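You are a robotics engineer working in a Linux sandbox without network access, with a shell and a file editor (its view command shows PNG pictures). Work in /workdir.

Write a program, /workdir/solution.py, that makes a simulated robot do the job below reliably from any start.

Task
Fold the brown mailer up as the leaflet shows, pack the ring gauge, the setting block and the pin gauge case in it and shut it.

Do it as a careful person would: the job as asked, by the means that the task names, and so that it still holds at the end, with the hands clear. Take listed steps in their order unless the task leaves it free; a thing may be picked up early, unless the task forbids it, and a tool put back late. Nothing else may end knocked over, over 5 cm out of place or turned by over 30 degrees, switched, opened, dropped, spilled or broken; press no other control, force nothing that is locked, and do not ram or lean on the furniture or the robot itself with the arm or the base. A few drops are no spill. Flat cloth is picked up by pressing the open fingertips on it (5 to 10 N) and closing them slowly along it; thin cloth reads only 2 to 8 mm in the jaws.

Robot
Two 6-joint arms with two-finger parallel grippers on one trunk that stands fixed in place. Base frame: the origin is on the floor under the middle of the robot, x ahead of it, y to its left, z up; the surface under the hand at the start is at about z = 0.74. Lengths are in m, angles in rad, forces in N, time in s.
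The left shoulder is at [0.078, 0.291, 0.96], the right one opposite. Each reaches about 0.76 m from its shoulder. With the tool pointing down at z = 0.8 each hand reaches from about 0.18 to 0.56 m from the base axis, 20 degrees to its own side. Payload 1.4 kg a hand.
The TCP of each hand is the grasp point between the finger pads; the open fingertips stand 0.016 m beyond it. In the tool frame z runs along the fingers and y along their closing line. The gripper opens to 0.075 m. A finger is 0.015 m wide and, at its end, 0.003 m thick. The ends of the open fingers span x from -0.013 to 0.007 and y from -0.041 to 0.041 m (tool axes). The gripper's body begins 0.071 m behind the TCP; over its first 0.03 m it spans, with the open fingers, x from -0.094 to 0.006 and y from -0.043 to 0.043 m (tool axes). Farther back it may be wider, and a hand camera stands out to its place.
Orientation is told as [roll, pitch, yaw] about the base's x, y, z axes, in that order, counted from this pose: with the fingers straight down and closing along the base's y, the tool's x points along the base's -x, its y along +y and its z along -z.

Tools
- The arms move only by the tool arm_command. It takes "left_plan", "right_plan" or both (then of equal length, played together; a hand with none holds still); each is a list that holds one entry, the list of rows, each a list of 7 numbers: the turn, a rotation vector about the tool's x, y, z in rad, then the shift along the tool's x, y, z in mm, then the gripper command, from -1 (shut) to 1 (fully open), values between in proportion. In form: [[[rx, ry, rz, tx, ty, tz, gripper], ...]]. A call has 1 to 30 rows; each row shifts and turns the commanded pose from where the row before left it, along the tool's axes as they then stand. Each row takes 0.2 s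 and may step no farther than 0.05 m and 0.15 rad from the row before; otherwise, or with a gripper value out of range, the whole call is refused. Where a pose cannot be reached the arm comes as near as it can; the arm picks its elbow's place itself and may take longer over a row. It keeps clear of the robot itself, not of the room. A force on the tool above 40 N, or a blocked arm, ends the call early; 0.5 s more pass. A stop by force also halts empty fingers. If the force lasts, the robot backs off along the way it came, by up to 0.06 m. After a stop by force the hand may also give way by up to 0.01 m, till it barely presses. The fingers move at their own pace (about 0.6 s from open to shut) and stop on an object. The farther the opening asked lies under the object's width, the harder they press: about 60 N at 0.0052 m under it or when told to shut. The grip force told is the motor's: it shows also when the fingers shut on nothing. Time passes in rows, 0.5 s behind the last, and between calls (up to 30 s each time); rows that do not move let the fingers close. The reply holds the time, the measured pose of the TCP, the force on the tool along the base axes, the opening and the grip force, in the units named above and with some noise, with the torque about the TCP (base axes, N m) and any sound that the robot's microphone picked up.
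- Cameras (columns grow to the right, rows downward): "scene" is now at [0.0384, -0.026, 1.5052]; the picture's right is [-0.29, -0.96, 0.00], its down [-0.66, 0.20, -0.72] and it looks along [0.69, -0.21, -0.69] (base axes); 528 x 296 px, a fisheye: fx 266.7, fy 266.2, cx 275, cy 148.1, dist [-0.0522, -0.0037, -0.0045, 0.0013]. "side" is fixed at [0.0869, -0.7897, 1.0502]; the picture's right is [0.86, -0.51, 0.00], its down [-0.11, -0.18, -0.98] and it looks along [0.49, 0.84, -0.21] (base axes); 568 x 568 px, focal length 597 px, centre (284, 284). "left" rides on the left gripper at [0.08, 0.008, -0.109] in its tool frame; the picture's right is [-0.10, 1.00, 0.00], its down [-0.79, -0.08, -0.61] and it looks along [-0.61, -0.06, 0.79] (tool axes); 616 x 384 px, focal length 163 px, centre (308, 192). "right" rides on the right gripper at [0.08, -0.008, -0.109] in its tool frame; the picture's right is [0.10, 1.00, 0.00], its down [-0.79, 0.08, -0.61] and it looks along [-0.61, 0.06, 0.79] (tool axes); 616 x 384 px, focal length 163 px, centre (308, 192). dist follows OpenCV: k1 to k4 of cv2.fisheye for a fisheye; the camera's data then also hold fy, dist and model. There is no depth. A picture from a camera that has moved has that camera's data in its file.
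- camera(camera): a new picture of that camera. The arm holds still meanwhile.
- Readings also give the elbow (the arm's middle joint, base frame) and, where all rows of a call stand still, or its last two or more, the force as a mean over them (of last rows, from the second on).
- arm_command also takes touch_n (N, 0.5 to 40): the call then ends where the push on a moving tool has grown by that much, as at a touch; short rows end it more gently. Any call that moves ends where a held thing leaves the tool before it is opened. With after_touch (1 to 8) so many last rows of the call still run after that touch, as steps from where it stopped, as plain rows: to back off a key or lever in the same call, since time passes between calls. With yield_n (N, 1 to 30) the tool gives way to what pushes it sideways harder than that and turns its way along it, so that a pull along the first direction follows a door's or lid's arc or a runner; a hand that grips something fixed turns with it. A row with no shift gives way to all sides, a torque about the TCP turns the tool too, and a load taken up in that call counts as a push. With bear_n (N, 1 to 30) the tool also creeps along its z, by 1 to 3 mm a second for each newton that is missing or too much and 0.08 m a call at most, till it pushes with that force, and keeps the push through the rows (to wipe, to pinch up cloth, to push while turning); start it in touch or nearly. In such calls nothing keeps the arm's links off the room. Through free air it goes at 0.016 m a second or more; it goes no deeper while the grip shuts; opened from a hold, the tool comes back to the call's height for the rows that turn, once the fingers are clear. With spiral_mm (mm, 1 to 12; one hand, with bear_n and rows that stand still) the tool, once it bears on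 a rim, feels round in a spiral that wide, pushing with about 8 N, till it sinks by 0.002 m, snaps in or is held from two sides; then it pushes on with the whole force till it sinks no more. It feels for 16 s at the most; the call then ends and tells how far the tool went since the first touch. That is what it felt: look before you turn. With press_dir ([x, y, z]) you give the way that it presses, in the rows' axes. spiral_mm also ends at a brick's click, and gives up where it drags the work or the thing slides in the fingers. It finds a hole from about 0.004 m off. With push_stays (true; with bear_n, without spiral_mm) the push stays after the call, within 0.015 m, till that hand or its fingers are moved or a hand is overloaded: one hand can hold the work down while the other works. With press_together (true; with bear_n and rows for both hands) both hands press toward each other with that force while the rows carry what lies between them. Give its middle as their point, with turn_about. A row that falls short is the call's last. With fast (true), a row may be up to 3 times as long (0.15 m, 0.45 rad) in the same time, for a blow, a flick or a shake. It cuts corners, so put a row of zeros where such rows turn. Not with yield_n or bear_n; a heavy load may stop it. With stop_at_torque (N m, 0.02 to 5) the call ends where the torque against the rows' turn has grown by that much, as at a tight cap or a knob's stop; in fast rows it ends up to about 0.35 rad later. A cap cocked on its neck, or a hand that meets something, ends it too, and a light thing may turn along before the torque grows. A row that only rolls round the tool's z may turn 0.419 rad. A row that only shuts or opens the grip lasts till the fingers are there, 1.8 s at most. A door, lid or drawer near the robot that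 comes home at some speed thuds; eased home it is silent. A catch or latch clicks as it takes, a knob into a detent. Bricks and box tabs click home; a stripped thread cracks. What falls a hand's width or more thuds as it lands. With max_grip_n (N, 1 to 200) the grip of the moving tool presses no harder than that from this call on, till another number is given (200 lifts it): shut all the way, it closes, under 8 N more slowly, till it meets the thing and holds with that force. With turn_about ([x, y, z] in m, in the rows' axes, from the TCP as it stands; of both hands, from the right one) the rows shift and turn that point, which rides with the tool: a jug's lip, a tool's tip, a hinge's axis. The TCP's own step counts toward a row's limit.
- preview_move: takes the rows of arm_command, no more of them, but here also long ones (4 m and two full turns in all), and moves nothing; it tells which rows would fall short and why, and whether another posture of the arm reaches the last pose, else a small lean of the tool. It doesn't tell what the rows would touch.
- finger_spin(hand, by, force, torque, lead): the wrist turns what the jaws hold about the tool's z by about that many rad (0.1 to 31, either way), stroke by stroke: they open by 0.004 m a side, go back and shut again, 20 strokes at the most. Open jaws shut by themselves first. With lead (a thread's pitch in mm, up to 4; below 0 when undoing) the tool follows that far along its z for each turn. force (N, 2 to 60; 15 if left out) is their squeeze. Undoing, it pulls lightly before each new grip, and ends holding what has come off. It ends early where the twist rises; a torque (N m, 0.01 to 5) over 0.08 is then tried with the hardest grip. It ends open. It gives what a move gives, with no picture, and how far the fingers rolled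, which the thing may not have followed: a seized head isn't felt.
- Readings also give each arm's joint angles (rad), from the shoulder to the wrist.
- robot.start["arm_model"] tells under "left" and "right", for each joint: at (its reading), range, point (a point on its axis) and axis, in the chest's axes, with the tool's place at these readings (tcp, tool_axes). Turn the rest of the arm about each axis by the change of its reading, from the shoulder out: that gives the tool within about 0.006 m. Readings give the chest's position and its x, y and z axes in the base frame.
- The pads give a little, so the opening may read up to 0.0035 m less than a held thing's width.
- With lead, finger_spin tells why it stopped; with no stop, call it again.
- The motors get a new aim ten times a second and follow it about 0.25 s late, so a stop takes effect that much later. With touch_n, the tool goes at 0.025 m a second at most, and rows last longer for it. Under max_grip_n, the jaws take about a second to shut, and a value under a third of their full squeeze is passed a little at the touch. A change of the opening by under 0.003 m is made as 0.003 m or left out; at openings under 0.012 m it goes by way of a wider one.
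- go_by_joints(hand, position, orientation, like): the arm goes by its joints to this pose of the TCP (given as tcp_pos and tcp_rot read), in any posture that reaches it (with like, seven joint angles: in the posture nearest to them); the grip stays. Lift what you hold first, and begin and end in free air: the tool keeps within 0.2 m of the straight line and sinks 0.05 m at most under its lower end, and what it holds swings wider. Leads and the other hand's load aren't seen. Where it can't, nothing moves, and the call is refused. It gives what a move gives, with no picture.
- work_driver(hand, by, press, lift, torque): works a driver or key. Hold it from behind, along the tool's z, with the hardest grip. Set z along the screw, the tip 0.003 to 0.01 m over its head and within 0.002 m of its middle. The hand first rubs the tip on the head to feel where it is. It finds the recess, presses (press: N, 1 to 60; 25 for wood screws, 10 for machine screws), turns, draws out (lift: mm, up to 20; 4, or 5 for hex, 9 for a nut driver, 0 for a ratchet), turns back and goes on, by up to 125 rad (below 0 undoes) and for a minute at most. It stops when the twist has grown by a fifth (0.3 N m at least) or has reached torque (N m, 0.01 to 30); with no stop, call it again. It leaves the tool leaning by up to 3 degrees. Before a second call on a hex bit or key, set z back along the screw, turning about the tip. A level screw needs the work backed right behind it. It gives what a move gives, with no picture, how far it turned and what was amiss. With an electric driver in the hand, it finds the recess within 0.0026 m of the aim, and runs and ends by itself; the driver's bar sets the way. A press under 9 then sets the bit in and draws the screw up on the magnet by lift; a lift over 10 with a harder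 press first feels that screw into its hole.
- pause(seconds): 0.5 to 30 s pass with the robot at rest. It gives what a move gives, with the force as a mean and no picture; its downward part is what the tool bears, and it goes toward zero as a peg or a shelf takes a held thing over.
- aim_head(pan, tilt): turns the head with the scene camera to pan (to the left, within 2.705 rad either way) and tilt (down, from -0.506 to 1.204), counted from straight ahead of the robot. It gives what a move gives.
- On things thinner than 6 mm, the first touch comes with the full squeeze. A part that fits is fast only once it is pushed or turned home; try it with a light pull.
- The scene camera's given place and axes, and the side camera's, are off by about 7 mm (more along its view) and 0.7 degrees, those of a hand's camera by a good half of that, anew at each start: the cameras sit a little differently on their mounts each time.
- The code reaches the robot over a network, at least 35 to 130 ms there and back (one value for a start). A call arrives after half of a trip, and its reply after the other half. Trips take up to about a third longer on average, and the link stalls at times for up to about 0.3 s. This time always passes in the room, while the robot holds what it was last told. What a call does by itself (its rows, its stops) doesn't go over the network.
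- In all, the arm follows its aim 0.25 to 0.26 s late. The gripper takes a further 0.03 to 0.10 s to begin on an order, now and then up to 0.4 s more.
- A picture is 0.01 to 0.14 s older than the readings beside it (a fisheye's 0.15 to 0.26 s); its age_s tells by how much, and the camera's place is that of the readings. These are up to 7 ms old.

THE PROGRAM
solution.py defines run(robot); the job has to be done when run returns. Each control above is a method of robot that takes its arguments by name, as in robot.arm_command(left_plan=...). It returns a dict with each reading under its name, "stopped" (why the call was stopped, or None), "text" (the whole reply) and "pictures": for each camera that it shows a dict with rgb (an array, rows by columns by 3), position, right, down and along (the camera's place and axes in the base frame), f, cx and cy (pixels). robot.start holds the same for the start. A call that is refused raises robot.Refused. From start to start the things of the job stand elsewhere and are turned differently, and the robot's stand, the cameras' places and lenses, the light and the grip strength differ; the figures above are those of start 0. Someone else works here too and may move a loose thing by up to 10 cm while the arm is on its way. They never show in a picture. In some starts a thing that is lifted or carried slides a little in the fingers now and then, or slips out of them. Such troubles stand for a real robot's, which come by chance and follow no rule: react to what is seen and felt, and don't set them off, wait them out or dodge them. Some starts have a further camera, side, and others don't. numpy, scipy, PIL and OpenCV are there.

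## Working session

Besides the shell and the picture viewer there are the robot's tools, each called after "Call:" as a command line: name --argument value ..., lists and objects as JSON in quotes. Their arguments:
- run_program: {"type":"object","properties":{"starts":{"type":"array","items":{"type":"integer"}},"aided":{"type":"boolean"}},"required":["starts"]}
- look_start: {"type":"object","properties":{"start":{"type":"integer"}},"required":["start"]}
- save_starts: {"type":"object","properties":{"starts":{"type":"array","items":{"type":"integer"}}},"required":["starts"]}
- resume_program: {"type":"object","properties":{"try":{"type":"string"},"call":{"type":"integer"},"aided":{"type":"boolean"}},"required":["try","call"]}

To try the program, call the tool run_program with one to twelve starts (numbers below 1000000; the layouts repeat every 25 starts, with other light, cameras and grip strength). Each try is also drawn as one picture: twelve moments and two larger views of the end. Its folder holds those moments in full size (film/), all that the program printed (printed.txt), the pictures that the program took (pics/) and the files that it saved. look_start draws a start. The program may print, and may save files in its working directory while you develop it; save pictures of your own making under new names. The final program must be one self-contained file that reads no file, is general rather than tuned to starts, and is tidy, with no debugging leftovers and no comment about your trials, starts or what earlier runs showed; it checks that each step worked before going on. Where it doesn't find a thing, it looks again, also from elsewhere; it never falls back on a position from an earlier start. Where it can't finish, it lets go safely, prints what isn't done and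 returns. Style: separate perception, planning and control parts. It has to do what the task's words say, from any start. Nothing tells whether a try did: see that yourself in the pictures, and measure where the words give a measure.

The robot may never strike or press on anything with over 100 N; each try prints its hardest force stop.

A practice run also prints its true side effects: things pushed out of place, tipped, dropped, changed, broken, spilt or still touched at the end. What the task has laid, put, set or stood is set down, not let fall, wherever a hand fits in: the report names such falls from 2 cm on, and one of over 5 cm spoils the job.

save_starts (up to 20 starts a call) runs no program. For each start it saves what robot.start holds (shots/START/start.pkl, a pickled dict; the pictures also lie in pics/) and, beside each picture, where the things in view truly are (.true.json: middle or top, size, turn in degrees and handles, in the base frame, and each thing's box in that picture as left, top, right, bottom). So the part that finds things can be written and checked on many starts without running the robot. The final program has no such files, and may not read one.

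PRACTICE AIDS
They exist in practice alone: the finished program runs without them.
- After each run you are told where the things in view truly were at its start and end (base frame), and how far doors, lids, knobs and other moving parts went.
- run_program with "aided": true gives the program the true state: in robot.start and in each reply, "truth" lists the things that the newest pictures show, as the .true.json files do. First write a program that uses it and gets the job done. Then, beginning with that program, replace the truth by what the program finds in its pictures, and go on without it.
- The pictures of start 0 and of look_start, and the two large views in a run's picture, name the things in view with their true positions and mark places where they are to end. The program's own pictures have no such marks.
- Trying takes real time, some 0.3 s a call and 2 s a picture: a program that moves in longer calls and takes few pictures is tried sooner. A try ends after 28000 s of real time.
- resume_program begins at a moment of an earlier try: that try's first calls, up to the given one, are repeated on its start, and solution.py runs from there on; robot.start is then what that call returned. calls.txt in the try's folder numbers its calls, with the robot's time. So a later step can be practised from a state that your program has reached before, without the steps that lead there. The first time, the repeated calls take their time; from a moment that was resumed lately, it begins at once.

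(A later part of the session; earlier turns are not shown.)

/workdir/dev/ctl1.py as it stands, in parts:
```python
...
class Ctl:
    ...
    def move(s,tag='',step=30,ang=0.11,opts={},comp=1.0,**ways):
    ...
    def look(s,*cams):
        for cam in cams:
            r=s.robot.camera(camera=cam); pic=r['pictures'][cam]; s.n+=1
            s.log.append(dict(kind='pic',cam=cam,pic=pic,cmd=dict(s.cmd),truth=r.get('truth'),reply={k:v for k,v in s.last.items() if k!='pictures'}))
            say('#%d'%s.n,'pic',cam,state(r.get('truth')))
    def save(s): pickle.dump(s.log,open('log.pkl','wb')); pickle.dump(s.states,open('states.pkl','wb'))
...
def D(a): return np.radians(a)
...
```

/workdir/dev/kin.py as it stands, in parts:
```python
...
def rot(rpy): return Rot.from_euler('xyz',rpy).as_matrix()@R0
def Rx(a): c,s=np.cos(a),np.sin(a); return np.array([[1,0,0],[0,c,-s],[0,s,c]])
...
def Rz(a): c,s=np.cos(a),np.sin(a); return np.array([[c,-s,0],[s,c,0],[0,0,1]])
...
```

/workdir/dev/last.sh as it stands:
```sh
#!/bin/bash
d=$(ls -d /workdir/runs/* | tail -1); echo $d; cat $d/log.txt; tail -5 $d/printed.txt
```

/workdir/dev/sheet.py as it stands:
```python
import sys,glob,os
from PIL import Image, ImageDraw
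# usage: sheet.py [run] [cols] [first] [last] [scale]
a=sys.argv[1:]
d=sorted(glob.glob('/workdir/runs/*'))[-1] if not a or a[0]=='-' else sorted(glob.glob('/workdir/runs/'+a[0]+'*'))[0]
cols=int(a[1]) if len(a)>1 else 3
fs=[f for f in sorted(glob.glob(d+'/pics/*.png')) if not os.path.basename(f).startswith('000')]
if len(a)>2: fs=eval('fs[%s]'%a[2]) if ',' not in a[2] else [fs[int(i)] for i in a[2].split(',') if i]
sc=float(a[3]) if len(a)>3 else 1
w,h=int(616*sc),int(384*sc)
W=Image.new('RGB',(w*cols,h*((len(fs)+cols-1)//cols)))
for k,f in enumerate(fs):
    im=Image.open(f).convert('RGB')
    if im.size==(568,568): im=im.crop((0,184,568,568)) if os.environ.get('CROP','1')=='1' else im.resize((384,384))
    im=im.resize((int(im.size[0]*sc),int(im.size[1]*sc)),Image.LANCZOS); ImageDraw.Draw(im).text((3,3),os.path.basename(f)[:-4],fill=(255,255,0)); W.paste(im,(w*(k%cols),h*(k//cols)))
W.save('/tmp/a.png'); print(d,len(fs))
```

```bash
cd /workdir/dev; ./last.sh; python3 sheet.py - 3 1:
```

```text
/workdir/runs/012_start2
#1 3.2  l aim [-95. 130. 115.] err [ 0.1 -2.2 -0.2] [-0.  0. -0.] F [-1.2  1.7  1.5] w75.0
#1 3.2  r aim [ -43. -124.  115.] err [-1.5 -2.  -2.6] [-0.  0. -0.] F [-0.1 -0.4  0.9] w0.0
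       box [0.389, 0.031, 0.741] 2 t0 
#3 pic scene box [0.389, 0.031, 0.741] 2 t0 
#4 5.7  l aim [-95. 130.  30.] err [-3.7 -1.9 -1.2] [-0.  1. -0.] F [1.  0.6 2. ] w75.0
#5 7.3 down l aim [-95. 130.  17.] err [-4.   0.5 -0.9] [0. 1. 0.] F [ 0.6  0.9 12.4] w75.0
       box [0.389, 0.031, 0.742] 2 t0 
#6 8.7 close l aim [-95. 130.  18.] err [-4.5 -1.2 -1.3] [-0.  1. -0.] F [ 0.5  0.3 12.3] w63.1
       box [0.389, 0.033, 0.742] 2 t0 
#7 11.8 roll l aim [-95. 113.  34.] err [-7.1 -3.3  1.6] [-0.  2.  0.] F [-2.3  2.6  9.5] w61.5
       box [0.389, 0.033, 0.742] 2 t0 Lfe=7
#8 13.6 open l aim [-95. 122.  68.] err [-0.8 -0.1  0.3] [0. 0. 0.] F [ 1.8 -2.4 -1. ] w74.6
       box [0.387, 0.038, 0.742] 1 t0 Lfe=7
#9 15.8  l aim [-95. 198.  64.] err [-6.1 -1.1 -3. ] [-0.  1. -0.] F [ 1.1 -1.2  0.3] w0.0
#10 17.2  r aim [-78. -44.  35.] err [-2.9 -1.7 -1.8] [-0.  0.  0.] F [-1.3 -0.4  1.7] w0.0
#11 18.6  r aim [-78. -44.  18.] err [-8.6 -8.8 -1.4] [-2.  1. -0.] F [-1.4 -3.9 16.3] w0.0
#12 19.8  l aim [-95. 161.  19.] err [-1.4  7.6 -4.3] [ 2. -0.  0.] F [ 2.   6.2 -1.5] w0.0
       box [0.387, 0.038, 0.742] 1 t0 Lfe=3
#13 21.6 arc l aim [-95. 135.  49.] err [-1.  19.5 -3.2] [ 5. -0.  0.] F [-0.4  7.1  0.1] w0.0
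       box [0.387, 0.038, 0.742] 1 t0 Lfe=31
#14 23.6 back l aim [-95. 154.  19.] err [-1.8 13.9 -5.8] [ 4. -0.  0.] F [1.  5.8 5.1] w0.0
       box [0.387, 0.038, 0.742] 1 t0 Lfe=1
#16 pic left box [0.387, 0.038, 0.742] 1 t0 Lfe=1
#17 29.8 arc l aim [-95. 112.  60.] err [-1.2 25.7  2.3] [6. 0. 0.] F [0.3 8.5 5.5] w0.0
       box [0.387, 0.038, 0.742] 1 t0 Lfe=51
#18 32.6 back l aim [-95. 154.  19.] err [-1.6 14.  -5.6] [4. 0. 0.] F [1.4 5.5 3.2] w0.0
       box [0.387, 0.038, 0.742] 1 t0 Lfe=1
#20 pic left box [0.387, 0.038, 0.742] 1 t0 Lfe=1
#21 39.7 arc l aim [-95.  87.  58.] err [-2.  16.1 16.5] [ 4.  1. -0.] F [-0.9  3.3 15.7] w0.0
       box [0.387, 0.038, 0.742] 1 t0 Lfe=87
#22 43.3 back l aim [-95. 154.  19.] err [-1.9 14.1 -4.5] [3. 1. 1.] F [1.8 6.7 1.1] w0.0
       box [0.387, 0.038, 0.742] 1 t0 Lfe=3
#24 pic left box [0.387, 0.038, 0.742] 1 t0 Lfe=2
#25 51.1 arc l aim [-95.  67.  45.] err [-3.5  4.6 -0.2] [ 1.  1. -0.] F [-3.4  2.7  1.9] w0.0
       box [0.387, 0.038, 0.742] 1 t0 Lfe=138
#26 55.4 back l aim [-95. 154.  19.] err [-2.8 -0.4 -0.9] [-0.  1.  0.] F [ 0.7 -0.1  1.5] w0.0
       box [0.387, 0.038, 0.742] 1 t0 Lfe=70
#28 pic left box [0.387, 0.038, 0.742] 1 t0 Lfe=70
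#29 63.4 arc l aim [-95.  59.  31.] err [-0.3  2.3  0. ] [1. 0. 0.] F [-2.5  3.5  1.1] w0.0
       box [0.387, 0.038, 0.742] 1 t0 Lfe=163
#30 68.0 back l aim [-95. 154.  19.] err [-3.1 -0.6 -0.6] [0. 1. 0.] F [-0.6 -0.5  0.4] w0.0
       box [0.387, 0.038, 0.742] 1 t0 Lfe=84
#32 pic left box [0.387, 0.038, 0.742] 1 t0 Lfe=84
#33 pic left box [0.387, 0.038, 0.742] 1 t0 Lfe=84
#34 pic left box [0.387, 0.038, 0.742] 1 t0 Lfe=84
/workdir/runs/012_start2 7
```

```bash
cd /workdir/dev; cat ../shots/2/pics/000_side.json; echo; cat > exp1.py <<'EOF'
def experiment(c):
    Dn=rot([0,0,0])
    c.move(left=[([-60,400,230],Dn,1)],right=[([-100,-380,200],Dn,1)])
    c.look('side')
    c.move(right=[([-60,-400,200],Rz(D(80))@Dn,1)]); c.look('side')
    c.move(right=[([-60,-400,200],Rz(D(80))@Dn,-1)]*5); c.look('side')
    c.move(right=[([-100,-380,200],Rz(D(-60))@Dn,0)]); c.look('side')
    c.move(right=[([-100,-480,300],Rx(D(-75))@Dn,1)]); c.look('side')
    c.move(right=[([-100,-480,300],Rx(D(-75))@Dn,-1)]*5); c.look('side')
EOF
cat kin.py ctl1.py exp1.py > ../solution.py
```

```text
{"position": [0.1559, -0.8349, 1.168], "right": [0.9816, -0.1909, 0.0], "down": [-0.0549, -0.2825, -0.9577], "along": [0.1828, 0.9401, -0.2878], "f": 780.3, "cx": 284.0, "cy": 284.0, "age_s": 0.059}
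```

Call:
run_program --starts '[2]'

```text
start 2: the program ran to its end; ended at 19 s after 12 calls; force stops 0; side effects: none; picture: runs/013_start2/film.png
truly, at the start (base frame, m): brown mailer middle [0.389, 0.031, 0.741], turned -88.0 degrees; ring gauge middle [0.727, 0.368, 0.748], turned -105.0 degrees; brown mailer inside top [0.393, 0.031, 0.743], turned -88.0 degrees; setting block middle [0.535, 0.274, 0.748], turned 149.0 degrees; pin gauge case middle [0.511, -0.377, 0.748], turned -105.0 degrees; brown mailer right front ear middle [0.297, -0.1, 0.741], turned to -0.0 degrees (shut 90.0, open 0.0); brown mailer front wall middle [0.292, 0.027, 0.741], turned to 0.0 degrees (shut 90.0, open 0.0); brown mailer right outer wall middle [0.394, -0.109, 0.741], turned to -0.0 degrees (shut 90.0, open 0.0); brown mailer right wall top middle [0.396, -0.149, 0.741], turned to 0.0 degrees (shut 90.0, open 0.0); brown mailer right inner wall middle [0.397, -0.188, 0.741], turned to 0.0 degrees (shut 90.0, open 0.0); brown mailer right back ear middle [0.491, -0.093, 0.741], turned to 0.0 degrees (shut 90.0, open 0.0); brown mailer left front ear middle [0.288, 0.155, 0.741], turned to -0.0 degrees (shut 90.0, open 0.0); brown mailer back wall middle [0.488, 0.034, 0.741], turned to -0.0 degrees (shut 90.0, open 0.0); brown mailer left inner wall middle [0.382, 0.25, 0.741], turned to 0.0 degrees (shut 90.0, open 0.0); brown mailer left outer wall middle [0.385, 0.171, 0.741], turned to 0.0 degrees (shut 90.0, open 0.0); brown mailer left wall top middle [0.383, 0.211, 0.741], turned to 0.0 degrees (shut 90.0, open 0.0)
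truly, at the end (base frame, m): brown mailer middle [0.389, 0.031, 0.741], turned -88.0 degrees; ring gauge middle [0.727, 0.368, 0.748], turned -105.0 degrees; brown mailer inside top [0.393, 0.031, 0.743], turned -88.0 degrees; setting block middle [0.535, 0.274, 0.748], turned 149.0 degrees; pin gauge case middle [0.511, -0.377, 0.748], turned -105.0 degrees; brown mailer left inner wall middle [0.382, 0.25, 0.741], turned to 0.0 degrees (shut 90.0, open 0.0); brown mailer left wall top middle [0.383, 0.211, 0.741], turned to 0.0 degrees (shut 90.0, open 0.0); brown mailer left outer wall middle [0.385, 0.171, 0.741], turned to 0.0 degrees (shut 90.0, open 0.0); brown mailer left front ear middle [0.288, 0.155, 0.741], turned to -0.0 degrees (shut 90.0, open 0.0); brown mailer left back ear middle [0.482, 0.162, 0.741], turned to 0.0 degrees (shut 90.0, open 0.0); brown mailer right inner wall middle [0.397, -0.188, 0.741], turned to 0.0 degrees (shut 90.0, open 0.0); brown mailer left lid wing middle [0.58, 0.157, 0.741], turned to 0.0 degrees (shut 90.0, open 0.0); brown mailer right wall top middle [0.396, -0.149, 0.741], turned to 0.0 degrees (shut 90.0, open 0.0)
truly, parts that move: brown mailer right front ear turns from 90 (shut) to 0 (open) degrees: -0 at the start, -0 to -0 on the way, -0 at the end; brown mailer front wall turns from 90 (shut) to 0 (open) degrees: 0 at the start, 0 to 0 on the way, 0 at the end; brown mailer right outer wall turns from 90 (shut) to 0 (open) degrees: -0 at the start, -0 to -0 on the way, -0 at the end; brown mailer right wall top turns from 90 (shut) to 0 (open) degrees: 0 at the start, 0 to 0 on the way, 0 at the end; brown mailer right inner wall turns from 90 (shut) to 0 (open) degrees: 0 at the start, 0 to 0 on the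 way, 0 at the end; brown mailer right back ear turns from 90 (shut) to 0 (open) degrees: 0 at the start, 0 to 0 on the way, 0 at the end; brown mailer left front ear turns from 90 (shut) to 0 (open) degrees: -0 at the start, -0 to -0 on the way, -0 at the end; brown mailer back wall turns from 90 (shut) to 0 (open) degrees: -0 at the start, -0 to -0 on the way, -0 at the end
```

```bash
cd /workdir/dev; ./last.sh; python3 -c "
from PIL import Image
import glob
d=sorted(glob.glob('/workdir/runs/*'))[-1]
fs=sorted(glob.glob(d+'/pics/*side.png'))[1:]
W=Image.new('RGB',(568*3,568*2))
for k,f in enumerate(fs): W.paste(Image.open(f).point(lambda v:255*(v/255)**0.6),(568*(k%3),568*(k//3)))
W.save('/tmp/a.png')"
```

```text
/workdir/runs/013_start2
#1 2.6  l aim [-60. 400. 230.] err [-0.2 -0.7 -3. ] [-0.  1. -0.] F [-2.2 -0.3  0.1] w75.0
#1 2.6  r aim [-100. -380.  200.] err [-1.8 -0.5 -1.5] [ 0.  1. -0.] F [-0.2  0.1 -0.4] w75.0
       
#2 pic side 
#3 6.0  r aim [ -60. -400.  200.] err [ 1.3  0.5 -0.9] [ 0. -0. -0.] F [ 2.7  0.1 -0.7] w75.0
#4 pic side 
#5 8.1  r aim [ -60. -400.  200.] err [ 1.7  0.3 -0.6] [ 0. -0.  0.] F [1.9 0.6 0.3] w0.0
#6 pic side 
#7 13.4  r aim [-100. -380.  200.] err [ 0.3  0.2 -0.7] [-0. -0. -0.] F [ 3.5 -2.4  1.5] w38.1
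#8 pic side 
#9 17.2  r aim [-100. -480.  300.] err [ 0.7  0.4 -0.9] [-0. -0. -0.] F [2.  2.1 0.8] w75.0
#10 pic side 
#11 19.3  r aim [-100. -480.  300.] err [-1.2  0.5 -0.8] [-0.  0.  0.] F [-0.  -0.1 -0.2] w0.0
#12 pic side 
```

View /tmp/a.png

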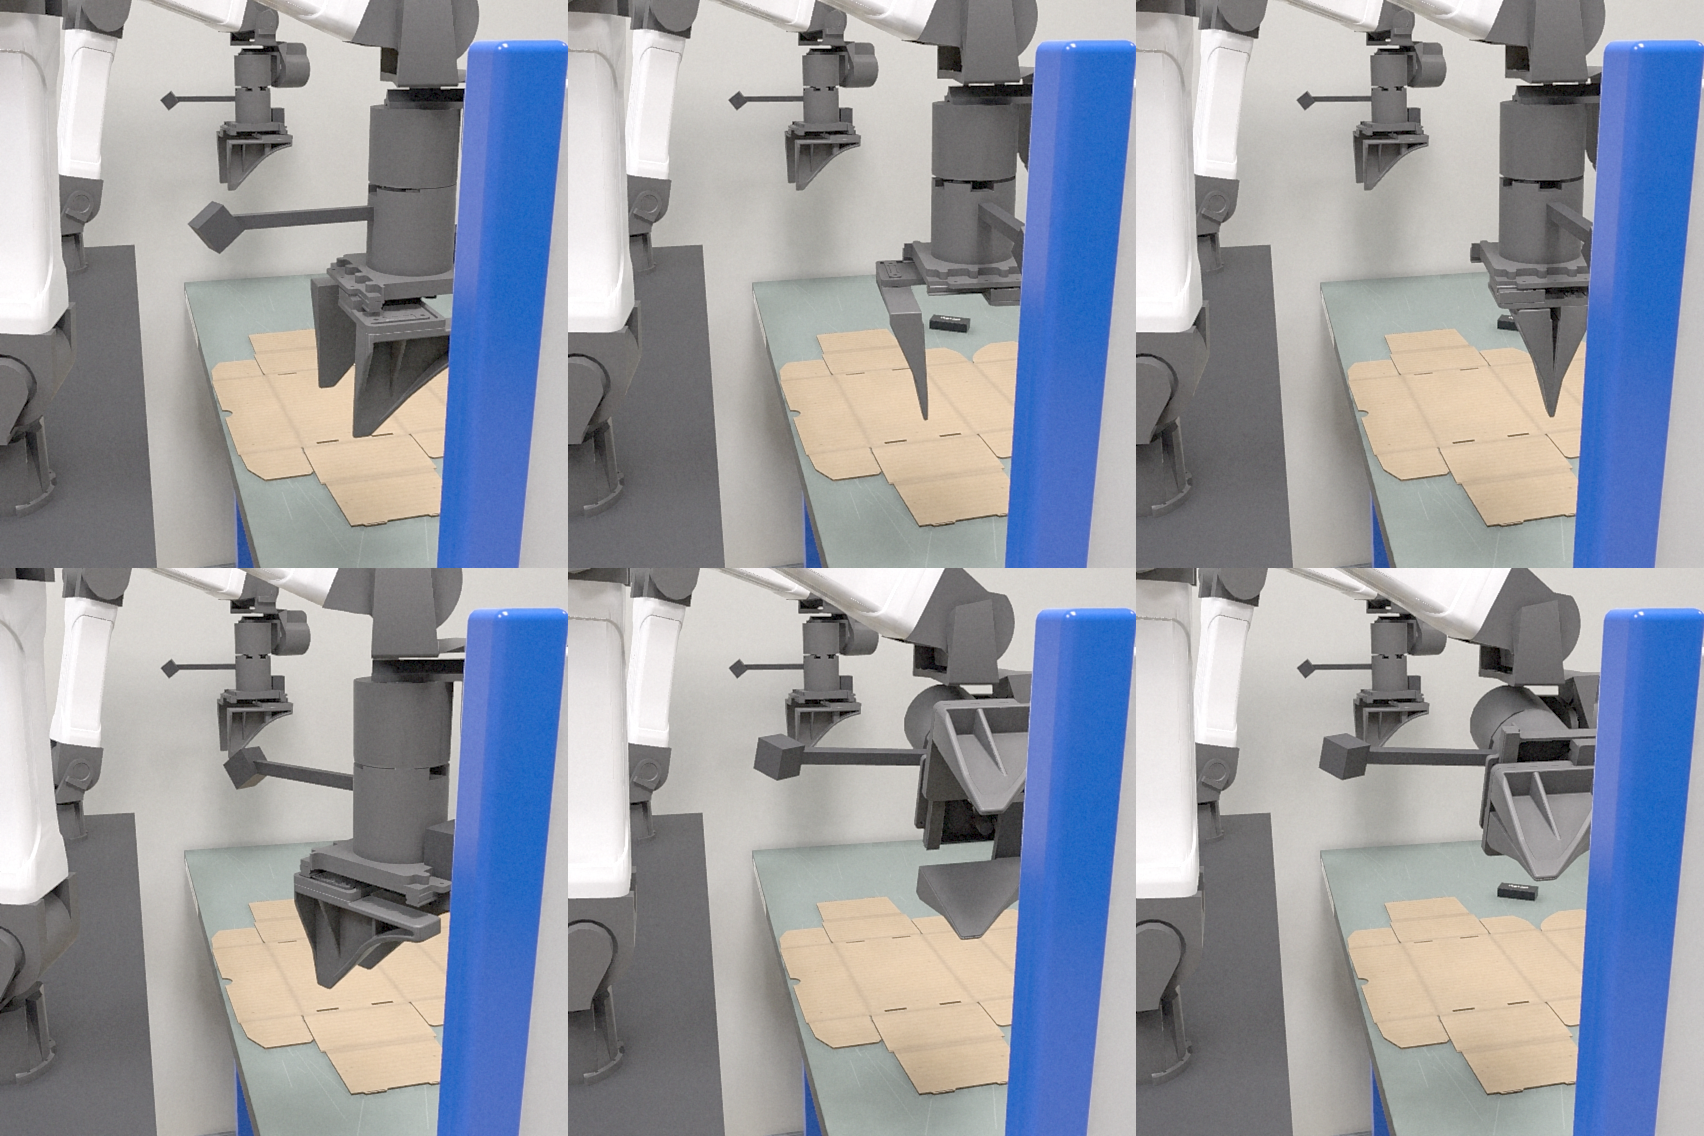

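```bash
cd /workdir; ls; ls dev runs; cat dev/kin.py; cat dev/ctl1.py; cat dev/exp1.py
```

```text
dev
pics
runs
shots
solution.py
start0
dev:
calfit.py
cam.py
ctl0.py
ctl1.py
exp1.py
exp_cal.py
fit_005_start2.pkl
fit_005_start3.pkl
flatfit.py
kin.py
last.sh
mean.npy
sheet.py
stiff.py

runs:
003_start2
004_start2
005_start2
005_start3
006_start2
007_start2
008_start2
009_start2
010_start2
011_start2
012_start2
013_start2
import numpy as np
from scipy.spatial.transform import Rotation as Rot
R0=np.diag([-1.,1,-1])
def rot(rpy): return Rot.from_euler('xyz',rpy).as_matrix()@R0
def Rx(a): c,s=np.cos(a),np.sin(a); return np.array([[1,0,0],[0,c,-s],[0,s,c]])
def Ry(a): c,s=np.cos(a),np.sin(a); return np.array([[c,0,s],[0,1,0],[-s,0,c]])
def Rz(a): c,s=np.cos(a),np.sin(a); return np.array([[c,-s,0],[s,c,0],[0,0,1]])
SIDE={'left':1,'right':-1}
L0,L1,L2,A2,L3,TX,TZ=0.02,0.264,np.hypot(0.245,0.06),np.arctan2(0.06,0.245),0.074,0.044,0.1663
LO=np.array([-2.58309,-1.53589,0.03491,-1.53589,0.03491,-2.05949]);HI=np.array([3.01942,2.05949,3.05433,1.53589,3.10669,2.05949])
def fk(h,q,par=None):
    l0,l1,l2,a2,l3,tx,tz=par if par is not None else (L0,L1,L2,A2,L3,TX,TZ)
    s=SIDE[h]; Z=Rz(-s*q[0]); th=q[1]+q[2]+q[3]
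    r=l0+l1*np.sin(q[1])+l2*np.sin(q[1]+q[2]-a2)+l3*np.sin(th)
    z=l1*np.cos(q[1])+l2*np.cos(q[1]+q[2]-a2)+l3*np.cos(th)
    R=Z@Ry(th)@Rx(-s*(q[4]-np.pi/2))@Rz(-s*q[5])
    return np.array([0.06,0.3*s,0.96])+Z@[r,0,z]+R@[tx,0,tz],R
def ik(h,p,R):
    s=SIDE[h]; W=p-R@[TX,0,TZ]-[0.06,0.3*s,0.96]
    phi=np.arctan2(W[1],W[0]); M=Rz(-phi)@R
    b=np.arcsin(np.clip(-M[1,2],-1,1)); th=np.arctan2(M[0,2],M[2,2])%(2*np.pi); c=np.arctan2(M[1,0],M[1,1])
    r=np.hypot(W[0],W[1])-L0-L3*np.sin(th); z=W[2]-L3*np.cos(th); d=np.hypot(r,z)
    ce=(d*d-L1*L1-L2*L2)/(2*L1*L2); e=np.arccos(np.clip(ce,-1,1))
    q2=np.arctan2(r,z)-np.arctan2(L2*np.sin(e),L1+L2*np.cos(e)); q3=e+A2
    q=np.array([-s*phi,q2,q3,th-q2-q3,np.pi/2-s*b,-s*c])
    margin=min((q-LO).min(),(HI-q).min(),(L1+L2-d)*10)
    return q,margin
import pickle, time, os
LOG=open('log.txt','w')
def say(*a): print(*a,file=LOG,flush=True)
SHORT={'front wall':'F','back wall':'B','lid':'Lid','tuck flap':'T'}
for _s in ['left','right']:
    for _n,_k in [('front ear','fe'),('back ear','be'),('outer wall','o'),('wall top','t'),('inner wall','i'),('lid wing','w')]: SHORT[_s+' '+_n]=_s[0].upper()+_k
def things(tr): return tr['things'] if isinstance(tr,dict) else tr
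def state(tr):
    if not tr: return ''
    T={t['name']:t for t in things(tr)}; m=T.get('brown mailer')
    out=('box %s %.0f t%.0f '%(m['centre'],m['yaw']+90,m['tilt']) if m else '')
    return out+' '.join('%s=%.0f'%(k,T['brown mailer '+n]['now']) for n,k in SHORT.items() if 'brown mailer '+n in T and abs(T['brown mailer '+n]['now'])>0.6)
FRIC=np.radians([0.3,0.95,0.75,0.75,0.6,0.45])
KQ={'left':np.array([50,50,50,10,10,9.]),'right':np.array([50,50,50,16,16,13.])}
def jac(h,q,at):
    p,R=fk(h,q); p=p+R@at
    return np.array([((lambda a:a[0]+a[1]@at)(fk(h,q+1e-5*e))-p)/1e-5 for e in np.eye(6)]).T
class Abort(Exception): pass
class Ctl:
    """true poses in, rows out"""
    def __init__(s,robot,off,frame):
        s.robot=robot; s.last=robot.start; s.log=[]; s.off=off; s.n=0
        s.o=np.array([frame[0],frame[1],0.74]); s.B=Rz(frame[2])
        s.cmd={h:s.raw(h) for h in SIDE}; s.grip={h:2*s.last[h+'_width']/0.075-1 for h in SIDE}
        s.grip={h:(1 if g>0.97 else -1 if g<-0.85 else g) for h,g in s.grip.items()}
        s.aim={h:s.true(h) for h in SIDE}; s.lead={h:np.zeros(6) for h in SIDE}; s.F={h:np.zeros(3) for h in SIDE}
        key='/workdir/dev/state_%s.pkl'%str(s.last['left_joint angles']+s.last['right_joint angles']+[s.last['time']]).replace(' ','')[:200]
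        if s.last['time']>0:
            import glob
            best=None
            for f in sorted(glob.glob('/workdir/runs/*/states.pkl'))[::-1]:
                for st in pickle.load(open(f,'rb')):
                    if abs(st['time']-s.last['time'])<0.11 and np.abs(np.array(st['q'])-(list(s.last['left_joint angles'])+list(s.last['right_joint angles']))).max()<0.01: best=st
                if best: break
            if best: s.cmd,s.grip,s.aim,s.lead=best['cmd'],best['grip'],best['aim'],best['lead']; s.F=best['F']; say('restored',f)
            else: say('NOT restored')
        s.states=[]
    def raw(s,h): return np.array(s.last[h+'_tcp_pos']),rot(s.last[h+'_tcp_rot'])
    def true(s,h):
        p,R=fk(h,ik(h,*s.raw(h))[0]+s.off[h]); return s.B.T@(p-s.o)*1000,s.B.T@R
    def joints(s,h,p,R):
        q,m=ik(h,s.o+s.B@p/1000,s.B@R); return q-s.off[h],m
    def path(s,h,way,step,ang):
        p,R=s.aim[h]; g=s.grip[h]; out=[]; F=s.F[h]
        for w in way:
            p2,R2=np.array(w[0],float),w[1]; g0=g; g=w[2] if len(w)>2 else g; F2=np.array(w[3] if len(w)>3 else [0,0,0.]); at=np.array(w[4] if len(w)>4 else [0,0,0.])
            rv=Rot.from_matrix(R.T@R2).as_rotvec()
            n=int(max(1,np.ceil(np.linalg.norm(p2-p)/step),np.ceil(np.linalg.norm(rv)/ang),np.ceil(np.linalg.norm(F2-F)/4)))
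            for i in range(1,n+1): out.append((p+(p2-p)*i/n,R@Rot.from_rotvec(rv*i/n).as_matrix(),g,F+(F2-F)*i/n,at))
            p,R,F=p2,R2,F2
        return out
    def move(s,tag='',step=30,ang=0.11,opts={},comp=1.0,**ways):
        paths={h:s.path(h,w,step,ang) for h,w in ways.items()}
        n=max(map(len,paths.values()))
        for h in paths: paths[h]+=[paths[h][-1]]*(n-len(paths[h]))
        for i in range(0,n,30):
            plan={}
            for h,pa in paths.items():
                p,R=s.cmd[h]; rows=[]; q0=s.joints(h,*s.aim[h])[0]
                for a,A,g,F,at in pa[i:i+30]:
                    q,m=s.joints(h,a,A)
                    if m<0: say('  unreachable',h,a.round(),q.round(2),round(m,2))
                    s.lead[h]=np.clip(s.lead[h]+(q-q0)*2,-FRIC*comp,FRIC*comp); q0=q
                    p2,R2=fk(h,q+s.lead[h]+jac(h,q,at/1000).T@s.B@F/KQ[h])
                    rows.append([float(v) for v in [*Rot.from_matrix(R.T@R2).as_rotvec(),*(R.T@(p2-p)*1000),g]]); p,R=p2,R2
                s.cmd[h]=(p,R); s.aim[h]=(a,A); s.grip[h]=g; s.F[h]=F; plan[h+'_plan']=[rows]
            r=s.last=s.robot.arm_command(**plan,**opts); s.n+=1
            odd=[l for l in r['text'].split('\n') if not l.startswith(('time','left_','right_','chest','head pan','left joints','right joints','truth'))]
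            for h in paths:
                p,R=s.true(h); say('#%d'%s.n,'%.1f'%r['time'],tag,h[0],'aim',s.aim[h][0].round(0),'err',(p-s.aim[h][0]).round(1),np.degrees(Rot.from_matrix(R@s.aim[h][1].T).as_rotvec()).round(0),'F',(s.B.T@r[h+'_wrist_force']).round(1),'w%.1f'%(r[h+'_width']*1000))
            st=state(r.get('truth'))
            if st!=getattr(s,'st',None): say('      ',st); s.st=st
            if odd or r['stopped']: say('   !!',r['stopped'],odd)
            short=r['stopped'] or any('out of reach' in l for l in odd)
            if short:
                for h in paths: s.cmd[h]=s.raw(h); s.aim[h]=s.true(h); s.lead[h]=np.zeros(6); s.F[h]=np.zeros(3)
            s.log.append(dict(kind='move',tag=tag,cmd=dict(s.cmd),reply={k:v for k,v in r.items() if k!='pictures'}))
            s.states.append(dict(time=r['time'],q=list(r['left_joint angles'])+list(r['right_joint angles']),cmd=dict(s.cmd),grip=dict(s.grip),aim=dict(s.aim),lead=dict(s.lead),F=dict(s.F)))
            if short:
                if 'touch_n' not in opts: raise Abort()
                break
        return r
    def look(s,*cams):
        for cam in cams:
            r=s.robot.camera(camera=cam); pic=r['pictures'][cam]; s.n+=1
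            s.log.append(dict(kind='pic',cam=cam,pic=pic,cmd=dict(s.cmd),truth=r.get('truth'),reply={k:v for k,v in s.last.items() if k!='pictures'}))
            say('#%d'%s.n,'pic',cam,state(r.get('truth')))
    def save(s): pickle.dump(s.log,open('log.pkl','wb')); pickle.dump(s.states,open('states.pkl','wb'))
def ori(z,y):
    z=np.array(z,float);z/=np.linalg.norm(z);y=np.array(y,float);y-=z*(y@z);y/=np.linalg.norm(y);return np.c_[np.cross(y,z),y,z]
def tip(p,R,g=-1,at=(-3,0,16),F=(0,0,0)): return (np.array(p,float)-R@np.array(at,float),R,g,np.array(F,float),np.array(at,float))
def G(w): return w/37.5-1
def D(a): return np.radians(a)
OFF2={'left':D([0.4,1.0,-1.6,1.9,2.3,-0.9]),'right':D([1.,-0.5,1.1,-2.1,1.7,0.7])}
FR2=(0.3894,0.0308,D(1.95))
def run(robot):
    c=Ctl(robot,OFF2,FR2)
    try: experiment(c)
    except Abort: c.look('left','right','side')
    finally: c.save()
REF={'':(0,0),'front wall':(-98,0),'back wall':(98.2,0),'left inner wall':(0,219),'right inner wall':(0,-219),'left outer wall':(0,139.9),'right outer wall':(0,-139.9)}
def truth(c): return {t['name'][13:] if t['name'].startswith('brown') else t['name']:t for t in things(c.last['truth'])}
def ang(c,n): return truth(c).get(n,{'now':np.nan})['now']
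def reframe(c):
    T=truth(c); o=np.array(T['']['centre']); o[2]=0.74
    yaw=D(T['']['yaw']+90)
    if 'left outer wall' in T and 'right outer wall' in T:
        d=np.array(T['left outer wall']['pivot'])-T['right outer wall']['pivot']; yaw=np.arctan2(-d[0],d[1])
    B=Rz(yaw)
    for h in SIDE:
        p,R=c.aim[h]; c.aim[h]=(B.T@(c.B@p+(c.o-o)*1000),B.T@c.B@R)
    c.o,c.B=o,B
def experiment(c):
    Dn=rot([0,0,0])
    c.move(left=[([-60,400,230],Dn,1)],right=[([-100,-380,200],Dn,1)])
    c.look('side')
    c.move(right=[([-60,-400,200],Rz(D(80))@Dn,1)]); c.look('side')
    c.move(right=[([-60,-400,200],Rz(D(80))@Dn,-1)]*5); c.look('side')
    c.move(right=[([-100,-380,200],Rz(D(-60))@Dn,0)]); c.look('side')
    c.move(right=[([-100,-480,300],Rx(D(-75))@Dn,1)]); c.look('side')
    c.move(right=[([-100,-480,300],Rx(D(-75))@Dn,-1)]*5); c.look('side')
```

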